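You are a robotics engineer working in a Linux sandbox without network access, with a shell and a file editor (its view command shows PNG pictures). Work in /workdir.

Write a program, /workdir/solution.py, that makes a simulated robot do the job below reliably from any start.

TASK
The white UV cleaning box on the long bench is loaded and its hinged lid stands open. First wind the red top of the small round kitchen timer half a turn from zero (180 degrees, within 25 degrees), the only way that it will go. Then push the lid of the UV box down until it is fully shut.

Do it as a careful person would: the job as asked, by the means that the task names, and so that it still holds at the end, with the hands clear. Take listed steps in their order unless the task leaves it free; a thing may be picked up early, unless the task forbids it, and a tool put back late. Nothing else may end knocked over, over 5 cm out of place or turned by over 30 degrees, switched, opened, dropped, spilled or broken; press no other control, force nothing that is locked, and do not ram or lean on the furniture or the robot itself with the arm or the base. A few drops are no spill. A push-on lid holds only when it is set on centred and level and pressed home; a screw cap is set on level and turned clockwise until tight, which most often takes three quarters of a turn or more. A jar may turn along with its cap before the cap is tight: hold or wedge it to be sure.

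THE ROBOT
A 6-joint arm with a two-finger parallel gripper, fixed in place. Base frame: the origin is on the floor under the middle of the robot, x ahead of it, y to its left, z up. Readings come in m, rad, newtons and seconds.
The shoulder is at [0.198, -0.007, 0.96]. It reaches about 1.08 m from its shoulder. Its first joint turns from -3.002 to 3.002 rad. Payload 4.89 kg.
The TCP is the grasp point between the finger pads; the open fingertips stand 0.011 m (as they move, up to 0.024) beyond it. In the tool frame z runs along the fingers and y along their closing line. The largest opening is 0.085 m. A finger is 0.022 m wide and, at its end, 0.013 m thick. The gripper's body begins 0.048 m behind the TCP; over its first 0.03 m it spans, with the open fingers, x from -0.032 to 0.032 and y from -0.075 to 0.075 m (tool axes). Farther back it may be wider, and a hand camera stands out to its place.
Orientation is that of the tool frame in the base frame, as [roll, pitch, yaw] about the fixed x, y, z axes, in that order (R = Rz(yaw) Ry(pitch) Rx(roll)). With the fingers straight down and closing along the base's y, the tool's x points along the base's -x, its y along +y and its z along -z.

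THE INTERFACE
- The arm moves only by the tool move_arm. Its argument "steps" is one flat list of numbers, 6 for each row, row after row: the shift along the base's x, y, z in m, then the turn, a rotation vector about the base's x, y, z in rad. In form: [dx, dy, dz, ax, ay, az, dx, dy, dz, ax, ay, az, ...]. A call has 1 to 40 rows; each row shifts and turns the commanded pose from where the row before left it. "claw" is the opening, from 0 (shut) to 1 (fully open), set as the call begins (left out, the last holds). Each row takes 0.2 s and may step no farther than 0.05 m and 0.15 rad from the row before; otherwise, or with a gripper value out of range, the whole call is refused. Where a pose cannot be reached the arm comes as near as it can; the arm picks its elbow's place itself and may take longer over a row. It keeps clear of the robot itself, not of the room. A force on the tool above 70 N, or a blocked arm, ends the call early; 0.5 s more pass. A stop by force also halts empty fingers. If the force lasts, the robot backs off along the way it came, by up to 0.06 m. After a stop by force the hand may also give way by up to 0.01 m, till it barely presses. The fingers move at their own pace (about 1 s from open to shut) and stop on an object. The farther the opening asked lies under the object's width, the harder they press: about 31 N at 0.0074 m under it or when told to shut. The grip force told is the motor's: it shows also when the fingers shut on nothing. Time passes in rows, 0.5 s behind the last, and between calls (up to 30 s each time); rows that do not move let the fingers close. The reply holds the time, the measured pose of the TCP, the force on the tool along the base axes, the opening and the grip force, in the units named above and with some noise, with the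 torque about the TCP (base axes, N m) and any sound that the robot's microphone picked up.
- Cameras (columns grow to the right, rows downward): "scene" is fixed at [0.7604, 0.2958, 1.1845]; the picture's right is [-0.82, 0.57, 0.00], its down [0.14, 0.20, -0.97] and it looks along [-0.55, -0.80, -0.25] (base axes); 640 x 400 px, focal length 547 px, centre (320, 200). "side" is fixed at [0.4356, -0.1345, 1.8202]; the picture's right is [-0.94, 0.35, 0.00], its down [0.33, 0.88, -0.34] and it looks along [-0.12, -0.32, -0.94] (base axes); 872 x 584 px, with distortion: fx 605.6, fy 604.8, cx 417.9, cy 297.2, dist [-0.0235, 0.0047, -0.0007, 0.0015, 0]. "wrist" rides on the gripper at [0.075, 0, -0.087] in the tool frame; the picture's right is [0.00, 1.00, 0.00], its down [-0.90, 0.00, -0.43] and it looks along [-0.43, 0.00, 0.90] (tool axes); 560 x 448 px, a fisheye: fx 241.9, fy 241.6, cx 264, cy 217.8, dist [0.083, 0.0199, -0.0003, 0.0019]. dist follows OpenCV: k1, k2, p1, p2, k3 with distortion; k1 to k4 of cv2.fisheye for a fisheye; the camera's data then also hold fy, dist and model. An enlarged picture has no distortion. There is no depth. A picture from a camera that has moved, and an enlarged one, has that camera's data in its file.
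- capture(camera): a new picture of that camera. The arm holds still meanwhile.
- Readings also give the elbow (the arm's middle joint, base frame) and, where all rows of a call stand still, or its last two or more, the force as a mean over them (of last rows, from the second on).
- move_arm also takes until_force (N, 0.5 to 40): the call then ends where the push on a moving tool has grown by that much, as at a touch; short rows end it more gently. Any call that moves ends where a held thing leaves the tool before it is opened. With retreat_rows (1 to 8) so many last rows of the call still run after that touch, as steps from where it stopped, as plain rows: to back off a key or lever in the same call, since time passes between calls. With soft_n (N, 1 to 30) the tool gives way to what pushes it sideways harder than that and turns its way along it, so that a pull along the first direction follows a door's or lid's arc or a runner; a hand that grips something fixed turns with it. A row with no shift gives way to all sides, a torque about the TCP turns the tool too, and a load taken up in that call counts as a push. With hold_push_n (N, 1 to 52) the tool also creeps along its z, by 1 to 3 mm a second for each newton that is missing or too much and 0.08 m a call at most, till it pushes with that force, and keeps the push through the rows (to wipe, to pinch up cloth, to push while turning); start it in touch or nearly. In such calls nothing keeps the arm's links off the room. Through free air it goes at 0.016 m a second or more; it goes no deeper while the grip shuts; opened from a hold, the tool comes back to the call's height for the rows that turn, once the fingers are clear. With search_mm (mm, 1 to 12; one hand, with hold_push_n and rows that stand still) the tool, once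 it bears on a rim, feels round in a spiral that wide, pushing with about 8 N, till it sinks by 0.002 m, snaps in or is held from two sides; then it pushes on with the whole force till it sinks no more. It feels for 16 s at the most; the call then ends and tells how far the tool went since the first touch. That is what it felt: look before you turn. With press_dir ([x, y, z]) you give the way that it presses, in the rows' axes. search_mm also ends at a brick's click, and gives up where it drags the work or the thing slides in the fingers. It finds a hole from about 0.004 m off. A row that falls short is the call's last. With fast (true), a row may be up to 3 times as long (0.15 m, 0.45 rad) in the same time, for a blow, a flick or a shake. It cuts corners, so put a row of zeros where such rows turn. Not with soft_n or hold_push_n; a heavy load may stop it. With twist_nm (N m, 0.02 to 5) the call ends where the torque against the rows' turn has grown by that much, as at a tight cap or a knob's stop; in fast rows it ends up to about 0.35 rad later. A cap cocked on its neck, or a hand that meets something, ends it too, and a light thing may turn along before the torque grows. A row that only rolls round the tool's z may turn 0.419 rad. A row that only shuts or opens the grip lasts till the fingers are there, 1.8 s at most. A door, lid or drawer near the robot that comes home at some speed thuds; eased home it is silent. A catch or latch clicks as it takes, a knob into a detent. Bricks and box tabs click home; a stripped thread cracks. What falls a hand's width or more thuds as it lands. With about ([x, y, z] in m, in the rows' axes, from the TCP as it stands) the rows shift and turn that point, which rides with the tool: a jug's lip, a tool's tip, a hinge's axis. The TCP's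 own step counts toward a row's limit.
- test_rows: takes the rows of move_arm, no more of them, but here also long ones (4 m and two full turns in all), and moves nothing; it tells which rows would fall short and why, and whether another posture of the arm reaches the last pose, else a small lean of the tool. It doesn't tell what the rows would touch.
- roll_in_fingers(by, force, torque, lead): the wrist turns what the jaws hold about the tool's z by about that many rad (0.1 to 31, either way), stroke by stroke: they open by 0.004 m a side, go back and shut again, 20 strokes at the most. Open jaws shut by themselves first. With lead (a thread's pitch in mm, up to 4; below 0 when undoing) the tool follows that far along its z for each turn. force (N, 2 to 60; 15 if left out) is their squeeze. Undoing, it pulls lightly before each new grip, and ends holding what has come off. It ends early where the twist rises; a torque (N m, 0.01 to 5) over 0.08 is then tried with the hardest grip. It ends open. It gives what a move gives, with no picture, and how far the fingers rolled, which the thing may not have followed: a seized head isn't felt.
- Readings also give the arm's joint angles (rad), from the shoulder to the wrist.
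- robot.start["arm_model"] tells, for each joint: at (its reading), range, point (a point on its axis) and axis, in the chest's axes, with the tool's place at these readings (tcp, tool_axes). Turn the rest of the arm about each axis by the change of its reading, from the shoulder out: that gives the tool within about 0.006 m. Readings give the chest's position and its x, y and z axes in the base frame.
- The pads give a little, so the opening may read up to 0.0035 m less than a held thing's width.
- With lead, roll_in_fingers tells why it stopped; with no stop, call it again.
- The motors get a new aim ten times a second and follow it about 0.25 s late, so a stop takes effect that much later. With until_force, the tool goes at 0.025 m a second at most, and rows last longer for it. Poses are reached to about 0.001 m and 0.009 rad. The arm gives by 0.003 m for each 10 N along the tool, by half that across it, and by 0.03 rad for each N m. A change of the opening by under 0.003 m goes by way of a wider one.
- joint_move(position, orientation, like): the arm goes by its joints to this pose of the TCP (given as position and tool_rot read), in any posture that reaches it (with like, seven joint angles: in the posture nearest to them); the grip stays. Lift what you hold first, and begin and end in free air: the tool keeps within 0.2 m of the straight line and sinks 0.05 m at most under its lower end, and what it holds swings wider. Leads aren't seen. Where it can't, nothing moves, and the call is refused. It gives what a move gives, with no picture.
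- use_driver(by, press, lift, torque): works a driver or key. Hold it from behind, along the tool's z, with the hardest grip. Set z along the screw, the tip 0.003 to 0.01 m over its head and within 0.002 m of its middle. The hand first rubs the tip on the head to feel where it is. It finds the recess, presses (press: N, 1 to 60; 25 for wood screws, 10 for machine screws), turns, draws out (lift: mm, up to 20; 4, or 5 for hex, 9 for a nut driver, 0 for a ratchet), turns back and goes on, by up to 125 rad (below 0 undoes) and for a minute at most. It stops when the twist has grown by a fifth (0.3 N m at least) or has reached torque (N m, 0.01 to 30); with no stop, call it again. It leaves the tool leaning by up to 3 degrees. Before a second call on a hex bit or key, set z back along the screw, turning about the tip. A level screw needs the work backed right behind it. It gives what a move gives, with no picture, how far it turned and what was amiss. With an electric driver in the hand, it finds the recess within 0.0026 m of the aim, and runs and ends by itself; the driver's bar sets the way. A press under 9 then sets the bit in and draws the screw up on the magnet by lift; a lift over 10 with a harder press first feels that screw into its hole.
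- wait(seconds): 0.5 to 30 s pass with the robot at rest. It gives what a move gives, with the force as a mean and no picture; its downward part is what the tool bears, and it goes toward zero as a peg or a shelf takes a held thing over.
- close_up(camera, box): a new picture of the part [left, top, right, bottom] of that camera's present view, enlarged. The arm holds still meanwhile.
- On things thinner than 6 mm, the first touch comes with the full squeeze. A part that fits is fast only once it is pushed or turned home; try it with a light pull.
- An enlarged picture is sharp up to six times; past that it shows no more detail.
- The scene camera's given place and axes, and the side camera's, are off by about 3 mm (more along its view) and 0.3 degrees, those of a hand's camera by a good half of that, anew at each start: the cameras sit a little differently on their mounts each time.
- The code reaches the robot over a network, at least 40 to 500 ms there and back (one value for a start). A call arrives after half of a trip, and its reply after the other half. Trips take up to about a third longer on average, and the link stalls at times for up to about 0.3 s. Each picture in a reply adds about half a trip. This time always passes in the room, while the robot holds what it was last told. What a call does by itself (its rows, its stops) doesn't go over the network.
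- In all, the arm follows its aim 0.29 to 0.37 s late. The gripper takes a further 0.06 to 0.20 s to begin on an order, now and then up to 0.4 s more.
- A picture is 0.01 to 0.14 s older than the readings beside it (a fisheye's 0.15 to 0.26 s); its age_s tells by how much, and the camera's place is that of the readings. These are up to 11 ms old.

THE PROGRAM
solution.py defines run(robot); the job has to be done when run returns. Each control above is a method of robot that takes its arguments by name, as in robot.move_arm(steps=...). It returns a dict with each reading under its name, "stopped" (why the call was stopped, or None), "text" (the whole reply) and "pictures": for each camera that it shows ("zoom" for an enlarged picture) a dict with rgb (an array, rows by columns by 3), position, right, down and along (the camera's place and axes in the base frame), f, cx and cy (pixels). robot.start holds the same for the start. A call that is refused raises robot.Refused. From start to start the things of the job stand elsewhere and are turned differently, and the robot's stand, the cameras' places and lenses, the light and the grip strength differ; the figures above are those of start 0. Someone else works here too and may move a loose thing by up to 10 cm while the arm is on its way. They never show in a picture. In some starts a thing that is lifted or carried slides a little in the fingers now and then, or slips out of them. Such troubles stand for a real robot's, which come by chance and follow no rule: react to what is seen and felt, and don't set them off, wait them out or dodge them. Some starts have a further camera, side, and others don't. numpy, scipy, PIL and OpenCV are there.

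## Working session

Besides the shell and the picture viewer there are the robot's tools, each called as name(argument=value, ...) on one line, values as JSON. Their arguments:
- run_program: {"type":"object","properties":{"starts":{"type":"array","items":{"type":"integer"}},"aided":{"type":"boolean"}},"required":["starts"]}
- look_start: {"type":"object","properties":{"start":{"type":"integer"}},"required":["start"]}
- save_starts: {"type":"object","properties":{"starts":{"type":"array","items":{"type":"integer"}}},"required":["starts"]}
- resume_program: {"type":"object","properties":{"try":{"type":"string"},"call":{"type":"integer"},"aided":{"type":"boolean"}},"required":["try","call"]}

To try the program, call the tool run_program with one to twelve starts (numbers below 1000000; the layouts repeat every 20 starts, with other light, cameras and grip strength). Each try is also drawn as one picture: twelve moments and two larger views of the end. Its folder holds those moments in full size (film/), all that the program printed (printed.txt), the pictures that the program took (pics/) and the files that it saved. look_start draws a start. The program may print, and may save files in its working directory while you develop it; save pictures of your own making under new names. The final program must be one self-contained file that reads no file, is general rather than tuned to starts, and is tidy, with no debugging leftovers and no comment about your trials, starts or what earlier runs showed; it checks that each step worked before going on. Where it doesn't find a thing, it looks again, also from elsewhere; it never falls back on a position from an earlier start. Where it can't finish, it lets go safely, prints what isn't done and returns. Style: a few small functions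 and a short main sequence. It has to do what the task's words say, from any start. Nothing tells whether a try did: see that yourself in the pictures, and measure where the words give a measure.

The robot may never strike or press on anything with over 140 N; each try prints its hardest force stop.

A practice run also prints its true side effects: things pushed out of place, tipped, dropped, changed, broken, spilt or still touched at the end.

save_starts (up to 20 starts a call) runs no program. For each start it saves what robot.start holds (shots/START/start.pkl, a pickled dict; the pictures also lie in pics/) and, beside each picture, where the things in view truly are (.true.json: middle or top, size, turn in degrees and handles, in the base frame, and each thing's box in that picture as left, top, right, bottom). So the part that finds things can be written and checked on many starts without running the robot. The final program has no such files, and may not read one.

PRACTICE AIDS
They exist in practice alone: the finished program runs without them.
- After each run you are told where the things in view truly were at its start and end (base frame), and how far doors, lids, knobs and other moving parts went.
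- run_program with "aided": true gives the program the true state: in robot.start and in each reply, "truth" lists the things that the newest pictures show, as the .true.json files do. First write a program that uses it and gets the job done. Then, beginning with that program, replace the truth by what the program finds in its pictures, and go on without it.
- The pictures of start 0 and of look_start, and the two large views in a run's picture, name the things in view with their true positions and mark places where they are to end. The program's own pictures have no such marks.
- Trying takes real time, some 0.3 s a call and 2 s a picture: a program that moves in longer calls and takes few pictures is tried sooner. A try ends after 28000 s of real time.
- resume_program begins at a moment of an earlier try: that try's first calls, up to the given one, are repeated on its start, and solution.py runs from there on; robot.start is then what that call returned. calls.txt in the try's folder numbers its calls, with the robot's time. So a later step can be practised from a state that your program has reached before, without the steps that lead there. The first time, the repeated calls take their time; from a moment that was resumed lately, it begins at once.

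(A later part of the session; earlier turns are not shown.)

run_program(starts=[5012,5013,5014,5015,5016,5017,5018,5019,5004,5008])

```text
start 5012: the program ran to its end; ended at 126 s after 58 calls; force stops 0; side effects: none; picture: runs/025_start5012/film.png
truly, at the start (base frame, m): dial middle [0.423, -0.347, 0.803], turned to 0.0 degrees (shut 0.0, open 355.0); UV box lid middle [0.365, -0.78, 0.937], turned to 70.0 degrees (shut 0.0, open 100.0); kitchen timer middle [0.423, -0.347, 0.772], turned 11.0 degrees
truly, at the end (base frame, m): dial middle [0.424, -0.348, 0.803], turned to 178.5 degrees (shut 0.0, open 355.0); UV box lid middle [0.365, -0.724, 0.867], turned to -0.0 degrees (shut 0.0, open 100.0); UV box start button middle [0.305, -0.647, 0.804], slid to -0.0 (shut 0.0, open 0.003); small funnel middle [0.365, -0.725, 0.8], turned 180.0 degrees; blue wiping cloth middle [0.322, -0.528, 0.758]; cotton bud middle [0.306, -0.786, 1.275], turned 179.0 degrees; cotton bud middle [0.305, -0.793, 1.275], turned 180.0 degrees; UV box middle [0.365, -0.725, 0.807], turned 180.0 degrees; pink mixing spatula middle [0.465, -0.528, 0.757], turned -96.0 degrees; cotton bud box middle [0.305, -0.81, 1.283], turned 180.0 degrees; cotton bud box lid middle [0.305, -0.81, 1.298], turned 180.0 degrees; white stir bar middle [0.56, -0.505, 0.767], turned -150.0 degrees; trinket dish middle [0.56, -0.505, 0.767], turned 180.0 degrees; kitchen timer middle [0.424, -0.348, 0.772], turned 11.0 degrees; UV box plug middle [0.49, -0.906, 1.045], turned 180.0 degrees; stir knob middle [0.615, -0.636, 0.788], turned to 0.0 degrees (shut 0.0, open 180.0)
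truly, parts that move: dial turns from 0 (shut) to 355 (open) degrees: 0 at the start, 0 to 186.4 on the way, 178.5 at the end; UV box lid turns from 0 (shut) to 100 (open) degrees: 70 at the start, -0 to 70 on the way, -0 at the end; UV box start button slides from 0 (shut) to 3 (open) mm: -0 at the start, -0 to -0 on the way, -0 at the end; stir knob turns from 0 (shut) to 180 (open) degrees: 0 at the start, 0 to 0 on the way, 0 at the end; heat knob turns from 0 (shut) to 180 (open) degrees: 0 at the start, 0 to 0 on the way, 0 at the end; kitchen scale tare button slides from 0 (shut) to 2 (open) mm: -0 at the start, -0 to -0 on the way, -0 at the end
Timer wound to 185 degrees by its scale
Lid pushed shut

start 5013: the program ran to its end; ended at 104 s after 61 calls; force stops 0; side effects: none; picture: runs/025_start5013/film.png
truly, at the start (base frame, m): dial middle [0.376, -0.349, 0.803], turned to 0.0 degrees (shut 0.0, open 355.0); UV box lid middle [0.415, -0.73, 0.937], turned to 70.0 degrees (shut 0.0, open 100.0); ceiling light switch middle [0.063, -0.854, 1.243], turned to 7.0 degrees (shut -7.0, open 7.0); shelf lamp switch middle [0.036, -0.854, 1.243], turned to 7.0 degrees (shut -7.0, open 7.0); cotton bud middle [0.356, -0.736, 1.275], turned 179.0 degrees; cotton bud middle [0.355, -0.743, 1.275], turned 180.0 degrees; cotton bud box middle [0.355, -0.76, 1.283], turned 180.0 degrees
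truly, at the end (base frame, m): dial middle [0.377, -0.35, 0.803], turned to 180.6 degrees (shut 0.0, open 355.0); UV box lid middle [0.415, -0.674, 0.867], turned to -0.0 degrees (shut 0.0, open 100.0); UV box start button middle [0.355, -0.597, 0.804], slid to -0.0 (shut 0.0, open 0.003); small funnel middle [0.415, -0.675, 0.8], turned 180.0 degrees; cotton bud middle [0.356, -0.736, 1.275], turned 179.0 degrees; blue wiping cloth middle [0.372, -0.478, 0.758]; cotton bud middle [0.355, -0.743, 1.275], turned 180.0 degrees; UV box middle [0.415, -0.675, 0.807], turned 180.0 degrees; pink mixing spatula middle [0.515, -0.478, 0.757], turned -96.0 degrees; cotton bud box middle [0.355, -0.76, 1.283], turned 180.0 degrees; kitchen timer middle [0.377, -0.35, 0.772], turned 65.0 degrees; cotton bud box lid middle [0.355, -0.76, 1.298], turned 180.0 degrees; white stir bar middle [0.61, -0.455, 0.767], turned -150.0 degrees; trinket dish middle [0.61, -0.455, 0.767], turned 180.0 degrees; UV box plug middle [0.54, -0.856, 1.045], turned 180.0 degrees; stir knob middle [0.665, -0.586, 0.788], turned to 0.0 degrees (shut 0.0, open 180.0)
truly, parts that move: dial turns from 0 (shut) to 355 (open) degrees: 0 at the start, 0 to 186.7 on the way, 180.6 at the end; UV box lid turns from 0 (shut) to 100 (open) degrees: 70 at the start, -0 to 70 on the way, -0 at the end; ceiling light switch turns from -7 (shut) to 7 (open) degrees: 7 at the start, 7 to 7 on the way, 7 at the end; shelf lamp switch turns from -7 (shut) to 7 (open) degrees: 7 at the start, 7 to 7 on the way, 7 at the end; UV box start button slides from 0 (shut) to 3 (open) mm: -0 at the start, -0 to -0 on the way, -0 at the end; stir knob turns from 0 (shut) to 180 (open) degrees: 0 at the start, 0 to 0 on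 the way, 0 at the end; heat knob turns from 0 (shut) to 180 (open) degrees: 0 at the start, 0 to 0 on the way, 0 at the end
Timer wound to 185 degrees by its scale
Lid pushed shut

start 5014: the program ran to its end; ended at 112 s after 68 calls; force stops 0; side effects: none; picture: runs/025_start5014/film.png
truly, at the start (base frame, m): dial middle [0.677, -0.277, 0.803], turned to 0.0 degrees (shut 0.0, open 355.0); UV box lid middle [0.365, -0.73, 0.937], turned to 70.0 degrees (shut 0.0, open 100.0); shelf lamp switch middle [-0.014, -0.854, 1.243], turned to 7.0 degrees (shut -7.0, open 7.0); ceiling light switch middle [0.013, -0.854, 1.243], turned to 7.0 degrees (shut -7.0, open 7.0); cotton bud middle [0.306, -0.736, 1.275], turned 179.0 degrees; cotton bud middle [0.305, -0.743, 1.275], turned 180.0 degrees; cotton bud middle [0.304, -0.75, 1.275], turned -179.0 degrees; cotton bud box middle [0.305, -0.76, 1.283], turned 180.0 degrees; cotton bud box lid middle [0.305, -0.76, 1.298], turned 180.0 degrees
truly, at the end (base frame, m): dial middle [0.678, -0.278, 0.803], turned to 180.4 degrees (shut 0.0, open 355.0); UV box lid middle [0.365, -0.674, 0.867], turned to -0.0 degrees (shut 0.0, open 100.0); UV box start button middle [0.305, -0.597, 0.804], slid to -0.0 (shut 0.0, open 0.003); small funnel middle [0.365, -0.675, 0.8], turned 180.0 degrees; cotton bud middle [0.306, -0.736, 1.275], turned 179.0 degrees; blue wiping cloth middle [0.322, -0.478, 0.758]; cotton bud middle [0.305, -0.743, 1.275], turned 180.0 degrees; UV box middle [0.365, -0.675, 0.807], turned 180.0 degrees; cotton bud middle [0.304, -0.75, 1.275], turned -179.0 degrees; pink mixing spatula middle [0.465, -0.478, 0.757], turned -96.0 degrees; cotton bud box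 middle [0.305, -0.76, 1.283], turned 180.0 degrees; cotton bud box lid middle [0.305, -0.76, 1.298], turned 180.0 degrees; white stir bar middle [0.56, -0.455, 0.767], turned -150.0 degrees; trinket dish middle [0.56, -0.455, 0.767], turned 180.0 degrees; UV box plug middle [0.49, -0.856, 1.045], turned 180.0 degrees; stir knob middle [0.615, -0.586, 0.788], turned to 0.0 degrees (shut 0.0, open 180.0)
truly, parts that move: dial turns from 0 (shut) to 355 (open) degrees: 0 at the start, 0 to 187 on the way, 180.4 at the end; UV box lid turns from 0 (shut) to 100 (open) degrees: 70 at the start, -0 to 70 on the way, -0 at the end; shelf lamp switch turns from -7 (shut) to 7 (open) degrees: 7 at the start, 7 to 7 on the way, 7 at the end; ceiling light switch turns from -7 (shut) to 7 (open) degrees: 7 at the start, 7 to 7 on the way, 7 at the end; UV box start button slides from 0 (shut) to 3 (open) mm: -0 at the start, -0 to -0 on the way, -0 at the end; kitchen scale tare button slides from 0 (shut) to 2 (open) mm: -0 at the start, -0 to -0 on the way, -0 at the end; heat knob turns from 0 (shut) to 180 (open) degrees: 0 at the start, 0 to 0 on the way, 0 at the end; stir knob turns from 0 (shut) to 180 (open) degrees: 0 at the start, 0 to 0 on the way, 0 at the end
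Timer wound to 186 degrees by its scale
Lid pushed shut

start 5015: the program ran to its end; ended at 105 s after 61 calls; force stops 0; side effects: none; picture: runs/025_start5015/film.png
truly, at the start (base frame, m): dial middle [0.403, -0.29, 0.803], turned to 0.0 degrees (shut 0.0, open 355.0); UV box lid middle [0.365, -0.78, 0.937], turned to 70.0 degrees (shut 0.0, open 100.0); cotton bud middle [0.306, -0.786, 1.275], turned 179.0 degrees; cotton bud middle [0.305, -0.793, 1.275], turned 180.0 degrees; cotton bud box middle [0.305, -0.81, 1.283], turned 180.0 degrees; cotton bud box lid middle [0.305, -0.81, 1.298], turned 180.0 degrees; ceiling light switch middle [0.013, -0.904, 1.243], turned to 7.0 degrees (shut -7.0, open 7.0); shelf lamp switch middle [-0.014, -0.904, 1.243], turned to 7.0 degrees (shut -7.0, open 7.0)
truly, at the end (base frame, m): dial middle [0.403, -0.294, 0.803], turned to 175.8 degrees (shut 0.0, open 355.0); UV box lid middle [0.365, -0.724, 0.867], turned to -0.0 degrees (shut 0.0, open 100.0); UV box start button middle [0.305, -0.647, 0.804], slid to -0.0 (shut 0.0, open 0.003); small funnel middle [0.365, -0.725, 0.8], turned 180.0 degrees; cotton bud middle [0.306, -0.786, 1.275], turned 179.0 degrees; blue wiping cloth middle [0.322, -0.528, 0.758]; cotton bud middle [0.305, -0.793, 1.275], turned 180.0 degrees; UV box middle [0.365, -0.725, 0.807], turned 180.0 degrees; pink mixing spatula middle [0.465, -0.528, 0.757], turned -96.0 degrees; cotton bud box middle [0.305, -0.81, 1.283], turned 180.0 degrees; cotton bud box lid middle [0.305, -0.81, 1.298], turned 180.0 degrees; white stir bar middle [0.56, -0.505, 0.767], turned -150.0 degrees; UV box plug middle [0.49, -0.906, 1.045], turned 180.0 degrees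; trinket dish middle [0.56, -0.505, 0.767], turned 180.0 degrees; stir knob middle [0.615, -0.636, 0.788], turned to 0.0 degrees (shut 0.0, open 180.0); kitchen timer middle [0.403, -0.294, 0.772], turned 160.0 degrees
truly, parts that move: dial turns from 0 (shut) to 355 (open) degrees: 0 at the start, 0 to 182 on the way, 175.8 at the end; UV box lid turns from 0 (shut) to 100 (open) degrees: 70 at the start, -0 to 70 on the way, -0 at the end; ceiling light switch turns from -7 (shut) to 7 (open) degrees: 7 at the start, 7 to 7 on the way, 7 at the end; shelf lamp switch turns from -7 (shut) to 7 (open) degrees: 7 at the start, 7 to 7 on the way, 7 at the end; UV box start button slides from 0 (shut) to 3 (open) mm: -0 at the start, -0 to -0 on the way, -0 at the end; stir knob turns from 0 (shut) to 180 (open) degrees: 0 at the start, 0 to 0 on the way, 0 at the end; kitchen scale tare button slides from 0 (shut) to 2 (open) mm: -0 at the start, -0 to -0 on the way, -0 at the end; heat knob turns from 0 (shut) to 180 (open) degrees: 0 at the start, 0 to 0 on the way, 0 at the end
Timer wound to 182 degrees by its scale
Lid pushed shut

start 5016: the program ran to its end; ended at 110 s after 60 calls; force stops 0; side effects: none; picture: runs/025_start5016/film.png
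truly, at the start (base frame, m): dial middle [0.548, -0.172, 0.803], turned to 0.0 degrees (shut 0.0, open 355.0); UV box lid middle [0.415, -0.68, 0.937], turned to 70.0 degrees (shut 0.0, open 100.0); cotton bud middle [0.356, -0.686, 1.275], turned 179.0 degrees; cotton bud box middle [0.355, -0.71, 1.283], turned 180.0 degrees; cotton bud box lid middle [0.355, -0.71, 1.298], turned 180.0 degrees; UV box start button middle [0.355, -0.546, 0.804], slid to -0.0 (shut 0.0, open 0.003); spray bottle middle [0.51, -0.71, 1.405], turned 180.0 degrees; shelf lamp switch middle [0.037, -0.804, 1.243], turned to 7.0 degrees (shut -7.0, open 7.0); small funnel middle [0.415, -0.625, 0.8], turned 180.0 degrees; UV box middle [0.415, -0.625, 0.807], turned -180.0 degrees; blue wiping cloth middle [0.372, -0.428, 0.758]; UV box plug middle [0.54, -0.806, 1.045], turned -180.0 degrees
truly, at the end (base frame, m): dial middle [0.548, -0.172, 0.803], turned to 179.3 degrees (shut 0.0, open 355.0); UV box lid middle [0.415, -0.624, 0.867], turned to -0.0 degrees (shut 0.0, open 100.0); UV box start button middle [0.355, -0.546, 0.804], slid to -0.0 (shut 0.0, open 0.003); small funnel middle [0.415, -0.625, 0.8], turned -180.0 degrees; blue wiping cloth middle [0.372, -0.428, 0.758]; cotton bud middle [0.356, -0.686, 1.275], turned 179.0 degrees; UV box middle [0.415, -0.625, 0.807], turned -180.0 degrees; pink mixing spatula middle [0.515, -0.428, 0.757], turned -96.0 degrees; cotton bud box middle [0.355, -0.71, 1.283], turned 180.0 degrees; cotton bud box lid middle [0.355, -0.71, 1.298], turned 180.0 degrees; white stir bar middle [0.61, -0.405, 0.767], turned -150.0 degrees; trinket dish middle [0.61, -0.405, 0.767], turned 180.0 degrees; UV box plug middle [0.54, -0.806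, 1.045], turned -180.0 degrees; stir knob middle [0.665, -0.536, 0.788], turned to 0.0 degrees (shut 0.0, open 180.0); spray bottle middle [0.51, -0.71, 1.405], turned 180.0 degrees; warming stirrer plug middle [0.63, -0.806, 1.045], turned -180.0 degrees
truly, parts that move: dial turns from 0 (shut) to 355 (open) degrees: 0 at the start, 0 to 186.1 on the way, 179.3 at the end; UV box lid turns from 0 (shut) to 100 (open) degrees: 70 at the start, -0 to 70 on the way, -0 at the end; UV box start button slides from 0 (shut) to 3 (open) mm: -0 at the start, -0 to -0 on the way, -0 at the end; shelf lamp switch turns from -7 (shut) to 7 (open) degrees: 7 at the start, 7 to 7 on the way, 7 at the end; stir knob turns from 0 (shut) to 180 (open) degrees: 0 at the start, 0 to 0 on the way, 0 at the end; heat knob turns from 0 (shut) to 180 (open) degrees: 0 at the start, 0 to 0 on the way, 0 at the end; kitchen scale tare button slides from 0 (shut) to 2 (open) mm: -0 at the start, -0 to -0 on the way, -0 at the end
Timer wound to 185 degrees by its scale
Lid pushed shut

start 5017: the program ran to its end; ended at 120 s after 58 calls; force stops 0; side effects: none; picture: runs/025_start5017/film.png
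truly, at the start (base frame, m): dial middle [0.392, -0.167, 0.803], turned to 0.0 degrees (shut 0.0, open 355.0); UV box lid middle [0.365, -0.73, 0.937], turned to 70.0 degrees (shut 0.0, open 100.0); cotton bud middle [0.306, -0.736, 1.275], turned 179.0 degrees; cotton bud middle [0.305, -0.743, 1.275], turned 180.0 degrees; cotton bud box middle [0.305, -0.76, 1.283], turned 180.0 degrees; cotton bud box lid middle [0.305, -0.76, 1.298], turned 180.0 degrees; spray bottle middle [0.46, -0.76, 1.405], turned 180.0 degrees
truly, at the end (base frame, m): dial middle [0.392, -0.167, 0.803], turned to 179.0 degrees (shut 0.0, open 355.0); UV box lid middle [0.365, -0.674, 0.867], turned to -0.0 degrees (shut 0.0, open 100.0); UV box start button middle [0.305, -0.596, 0.804], slid to -0.0 (shut 0.0, open 0.003); small funnel middle [0.365, -0.675, 0.8], turned 180.0 degrees; cotton bud middle [0.306, -0.736, 1.275], turned 179.0 degrees; blue wiping cloth middle [0.322, -0.478, 0.758]; cotton bud middle [0.305, -0.743, 1.275], turned 180.0 degrees; UV box middle [0.365, -0.675, 0.807], turned -180.0 degrees; pink mixing spatula middle [0.465, -0.478, 0.757], turned -96.0 degrees; cotton bud box middle [0.305, -0.76, 1.283], turned 180.0 degrees; cotton bud box lid middle [0.305, -0.76, 1.298], turned 180.0 degrees; white stir bar middle [0.56, -0.455, 0.767], turned -150.0 degrees; trinket dish middle [0.56, -0.455, 0.767], turned 180.0 degrees; UV box plug middle [0.49, -0.856, 1.045], turned -180.0 degrees; stir knob middle [0.615, -0.586, 0.788], turned to 0.0 degrees (shut 0.0, open 180.0); spray bottle middle [0.46, -0.76, 1.405], turned 180.0 degrees
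truly, parts that move: dial turns from 0 (shut) to 355 (open) degrees: 0 at the start, 0 to 186.4 on the way, 179 at the end; UV box lid turns from 0 (shut) to 100 (open) degrees: 70 at the start, -0 to 70 on the way, -0 at the end; UV box start button slides from 0 (shut) to 3 (open) mm: -0 at the start, -0 to -0 on the way, -0 at the end; top pedestal drawer slides from 0 (shut) to 455 (open) mm: 0 at the start, 0 to 0 on the way, 0 at the end; stir knob turns from 0 (shut) to 180 (open) degrees: 0 at the start, 0 to 0 on the way, 0 at the end; heat knob turns from 0 (shut) to 180 (open) degrees: 0 at the start, 0 to 0 on the way, 0 at the end
Timer wound to 185 degrees by its scale
Lid pushed shut

start 5018: the program ran to its end; ended at 106 s after 58 calls; force stops 0; side effects: none; picture: runs/025_start5018/film.png
truly, at the start (base frame, m): dial middle [0.361, -0.353, 0.803], turned to 0.0 degrees (shut 0.0, open 355.0); UV box lid middle [0.365, -0.78, 0.937], turned to 70.0 degrees (shut 0.0, open 100.0); cotton bud middle [0.306, -0.786, 1.275], turned 179.0 degrees; cotton bud middle [0.305, -0.793, 1.275], turned 180.0 degrees
truly, at the end (base frame, m): dial middle [0.36, -0.352, 0.803], turned to 179.6 degrees (shut 0.0, open 355.0); UV box lid middle [0.365, -0.724, 0.867], turned to -0.0 degrees (shut 0.0, open 100.0); UV box start button middle [0.305, -0.647, 0.804], slid to -0.0 (shut 0.0, open 0.003); small funnel middle [0.365, -0.725, 0.8], turned 180.0 degrees; cotton bud middle [0.306, -0.786, 1.275], turned 179.0 degrees; blue wiping cloth middle [0.322, -0.528, 0.758]; cotton bud middle [0.305, -0.793, 1.275], turned 180.0 degrees; UV box middle [0.365, -0.725, 0.807], turned 180.0 degrees; pink mixing spatula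 middle [0.465, -0.528, 0.757], turned -96.0 degrees; cotton bud box middle [0.305, -0.81, 1.283], turned 180.0 degrees; cotton bud box lid middle [0.305, -0.81, 1.298], turned 180.0 degrees; kitchen timer middle [0.36, -0.352, 0.772], turned 12.0 degrees; white stir bar middle [0.56, -0.505, 0.767], turned -150.0 degrees; trinket dish middle [0.56, -0.505, 0.767], turned 180.0 degrees; UV box plug middle [0.49, -0.906, 1.045], turned 180.0 degrees; stir knob middle [0.615, -0.636, 0.788], turned to 0.0 degrees (shut 0.0, open 180.0)
truly, parts that move: dial turns from 0 (shut) to 355 (open) degrees: 0 at the start, 0 to 186.3 on the way, 179.6 at the end; UV box lid turns from 0 (shut) to 100 (open) degrees: 70 at the start, -0 to 70 on the way, -0 at the end; UV box start button slides from 0 (shut) to 3 (open) mm: -0 at the start, -0 to -0 on the way, -0 at the end; stir knob turns from 0 (shut) to 180 (open) degrees: 0 at the start, 0 to 0 on the way, 0 at the end; heat knob turns from 0 (shut) to 180 (open) degrees: 0 at the start, 0 to 0 on the way, 0 at the end
Timer wound to 185 degrees by its scale
Lid pushed shut

start 5019: the program ran to its end; ended at 100 s after 58 calls; force stops 0; side effects: none; picture: runs/025_start5019/film.png
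truly, at the start (base frame, m): dial middle [0.571, -0.195, 0.803], turned to 0.0 degrees (shut 0.0, open 355.0); UV box lid middle [0.365, -0.73, 0.937], turned to 70.0 degrees (shut 0.0, open 100.0); kitchen timer middle [0.571, -0.195, 0.772], turned -54.0 degrees; white stir bar middle [0.56, -0.455, 0.767], turned -150.0 degrees; trinket dish middle [0.56, -0.455, 0.767], turned 180.0 degrees
truly, at the end (base frame, m): dial middle [0.571, -0.198, 0.803], turned to 175.3 degrees (shut 0.0, open 355.0); UV box lid middle [0.365, -0.674, 0.867], turned to -0.0 degrees (shut 0.0, open 100.0); UV box start button middle [0.305, -0.596, 0.804], slid to -0.0 (shut 0.0, open 0.003); small funnel middle [0.365, -0.675, 0.8], turned -180.0 degrees; cotton bud middle [0.306, -0.736, 1.275], turned 179.0 degrees; blue wiping cloth middle [0.322, -0.478, 0.758]; UV box middle [0.365, -0.675, 0.807], turned -180.0 degrees; cotton bud box middle [0.305, -0.76, 1.283], turned 180.0 degrees; pink mixing spatula middle [0.465, -0.478, 0.757], turned -96.0 degrees; cotton bud box lid middle [0.305, -0.76, 1.298], turned 180.0 degrees; UV box plug middle [0.49, -0.856, 1.045], turned -180.0 degrees; white stir bar middle [0.56, -0.455, 0.767], turned -150.0 degrees; trinket dish middle [0.56, -0.455, 0.767], turned 180.0 degrees; stir knob middle [0.615, -0.586, 0.788], turned to 0.0 degrees (shut 0.0, open 180.0); spray bottle middle [0.46, -0.76, 1.405], turned 180.0 degrees; UV box cord middle [0.487, -0.823, 0.836]
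truly, parts that move: dial turns from 0 (shut) to 355 (open) degrees: 0 at the start, 0 to 181.7 on the way, 175.3 at the end; UV box lid turns from 0 (shut) to 100 (open) degrees: 70 at the start, -0 to 70 on the way, -0 at the end; kitchen scale tare button slides from 0 (shut) to 2 (open) mm: -0 at the start, -0 to -0 on the way, -0 at the end; stir knob turns from 0 (shut) to 180 (open) degrees: 0 at the start, 0 to 0 on the way, 0 at the end; heat knob turns from 0 (shut) to 180 (open) degrees: 0 at the start, 0 to 0 on the way, 0 at the end; UV box start button slides from 0 (shut) to 3 (open) mm: -0 at the start, -0 to -0 on the way, -0 at the end
Timer wound to 180 degrees by its scale
Lid pushed shut

start 5004: the program ran to its end; ended at 95 s after 58 calls; force stops 0; side effects: none; picture: runs/025_start5004/film.png
truly, at the start (base frame, m): dial middle [0.333, -0.321, 0.803], turned to 0.0 degrees (shut 0.0, open 355.0); UV box lid middle [0.83, -0.335, 0.937], turned to 70.0 degrees (shut 0.0, open 100.0); kitchen timer middle [0.333, -0.321, 0.772], turned 43.0 degrees; blue wiping cloth middle [0.578, -0.378, 0.758]; pink mixing spatula middle [0.578, -0.235, 0.757], turned -6.0 degrees; UV box start button middle [0.696, -0.395, 0.804], slid to -0.0 (shut 0.0, open 0.003); white stir bar middle [0.555, -0.14, 0.767], turned -60.0 degrees; cotton bud middle [0.836, -0.394, 1.275], turned -91.0 degrees; trinket dish middle [0.555, -0.14, 0.767], turned -90.0 degrees
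truly, at the end (base frame, m): dial middle [0.335, -0.32, 0.803], turned to 180.0 degrees (shut 0.0, open 355.0); UV box lid middle [0.774, -0.335, 0.867], turned to -0.0 degrees (shut 0.0, open 100.0); UV box start button middle [0.696, -0.395, 0.804], slid to -0.0 (shut 0.0, open 0.003); small funnel middle [0.775, -0.335, 0.8], turned -90.0 degrees; cotton bud middle [0.836, -0.394, 1.275], turned -91.0 degrees; blue wiping cloth middle [0.578, -0.378, 0.758]; cotton bud middle [0.843, -0.395, 1.275], turned -90.0 degrees; UV box middle [0.775, -0.335, 0.807], turned -90.0 degrees; pink mixing spatula middle [0.578, -0.235, 0.757], turned -6.0 degrees; cotton bud box middle [0.86, -0.395, 1.283], turned -90.0 degrees; cotton bud box lid middle [0.86, -0.395, 1.298], turned -90.0 degrees; white stir bar middle [0.555, -0.14, 0.767], turned -60.0 degrees; UV box plug middle [0.956, -0.21, 1.045], turned -90.0 degrees; trinket dish middle [0.555, -0.14, 0.767], turned -90.0 degrees; stir knob middle [0.686, -0.085, 0.788], turned to 0.0 degrees (shut 0.0, open 180.0); spray bottle middle [0.86, -0.24, 1.405], turned -90.0 degrees
truly, parts that move: dial turns from 0 (shut) to 355 (open) degrees: 0 at the start, 0 to 186.1 on the way, 180 at the end; UV box lid turns from 0 (shut) to 100 (open) degrees: 70 at the start, -0 to 70 on the way, -0 at the end; UV box start button slides from 0 (shut) to 3 (open) mm: -0 at the start, -0 to -0 on the way, -0 at the end; stir knob turns from 0 (shut) to 180 (open) degrees: 0 at the start, 0 to 0 on the way, 0 at the end; heat knob turns from 0 (shut) to 180 (open) degrees: 0 at the start, 0 to 0 on the way, 0 at the end
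Timer wound to 186 degrees by its scale
Lid pushed shut

start 5008: the program ran to its end; ended at 104 s after 58 calls; force stops 0; side effects: none; picture: runs/025_start5008/film.png
truly, at the start (base frame, m): dial middle [0.489, -0.338, 0.803], turned to 0.0 degrees (shut 0.0, open 355.0); UV box lid middle [0.365, -0.73, 0.937], turned to 70.0 degrees (shut 0.0, open 100.0); cotton bud middle [0.306, -0.736, 1.275], turned 179.0 degrees
truly, at the end (base frame, m): dial middle [0.488, -0.338, 0.803], turned to 178.4 degrees (shut 0.0, open 355.0); UV box lid middle [0.365, -0.674, 0.867], turned to -0.0 degrees (shut 0.0, open 100.0); UV box start button middle [0.305, -0.596, 0.804], slid to -0.0 (shut 0.0, open 0.003); small funnel middle [0.365, -0.675, 0.8], turned 180.0 degrees; cotton bud middle [0.306, -0.736, 1.275], turned 179.0 degrees; blue wiping cloth middle [0.322, -0.478, 0.758]; UV box middle [0.365, -0.675, 0.807], turned -180.0 degrees; pink mixing spatula middle [0.465, -0.478, 0.757], turned -96.0 degrees; cotton bud box middle [0.305, -0.76, 1.283], turned 180.0 degrees; cotton bud box lid middle [0.305, -0.76, 1.298], turned 180.0 degrees; kitchen timer middle [0.488, -0.338, 0.772], turned -132.0 degrees; UV box plug middle [0.49, -0.856, 1.045], turned -180.0 degrees; white stir bar middle [0.56, -0.455, 0.767], turned -150.0 degrees; trinket dish middle [0.56, -0.455, 0.767], turned 180.0 degrees; stir knob middle [0.615, -0.586, 0.788], turned to 0.0 degrees (shut 0.0, open 180.0); spray bottle middle [0.46, -0.76, 1.405], turned 180.0 degrees
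truly, parts that move: dial turns from 0 (shut) to 355 (open) degrees: 0 at the start, 0 to 185.1 on the way, 178.4 at the end; UV box lid turns from 0 (shut) to 100 (open) degrees: 70 at the start, -0 to 70 on the way, -0 at the end; stir knob turns from 0 (shut) to 180 (open) degrees: 0 at the start, 0 to 0 on the way, 0 at the end; UV box start button slides from 0 (shut) to 3 (open) mm: -0 at the start, -0 to -0 on the way, -0 at the end; heat knob turns from 0 (shut) to 180 (open) degrees: 0 at the start, 0 to 0 on the way, 0 at the end; kitchen scale tare button slides from 0 (shut) to 2 (open) mm: -0 at the start, -0 to -0 on the way, -0 at the end
Timer wound to 185 degrees by its scale
Lid pushed shut
```

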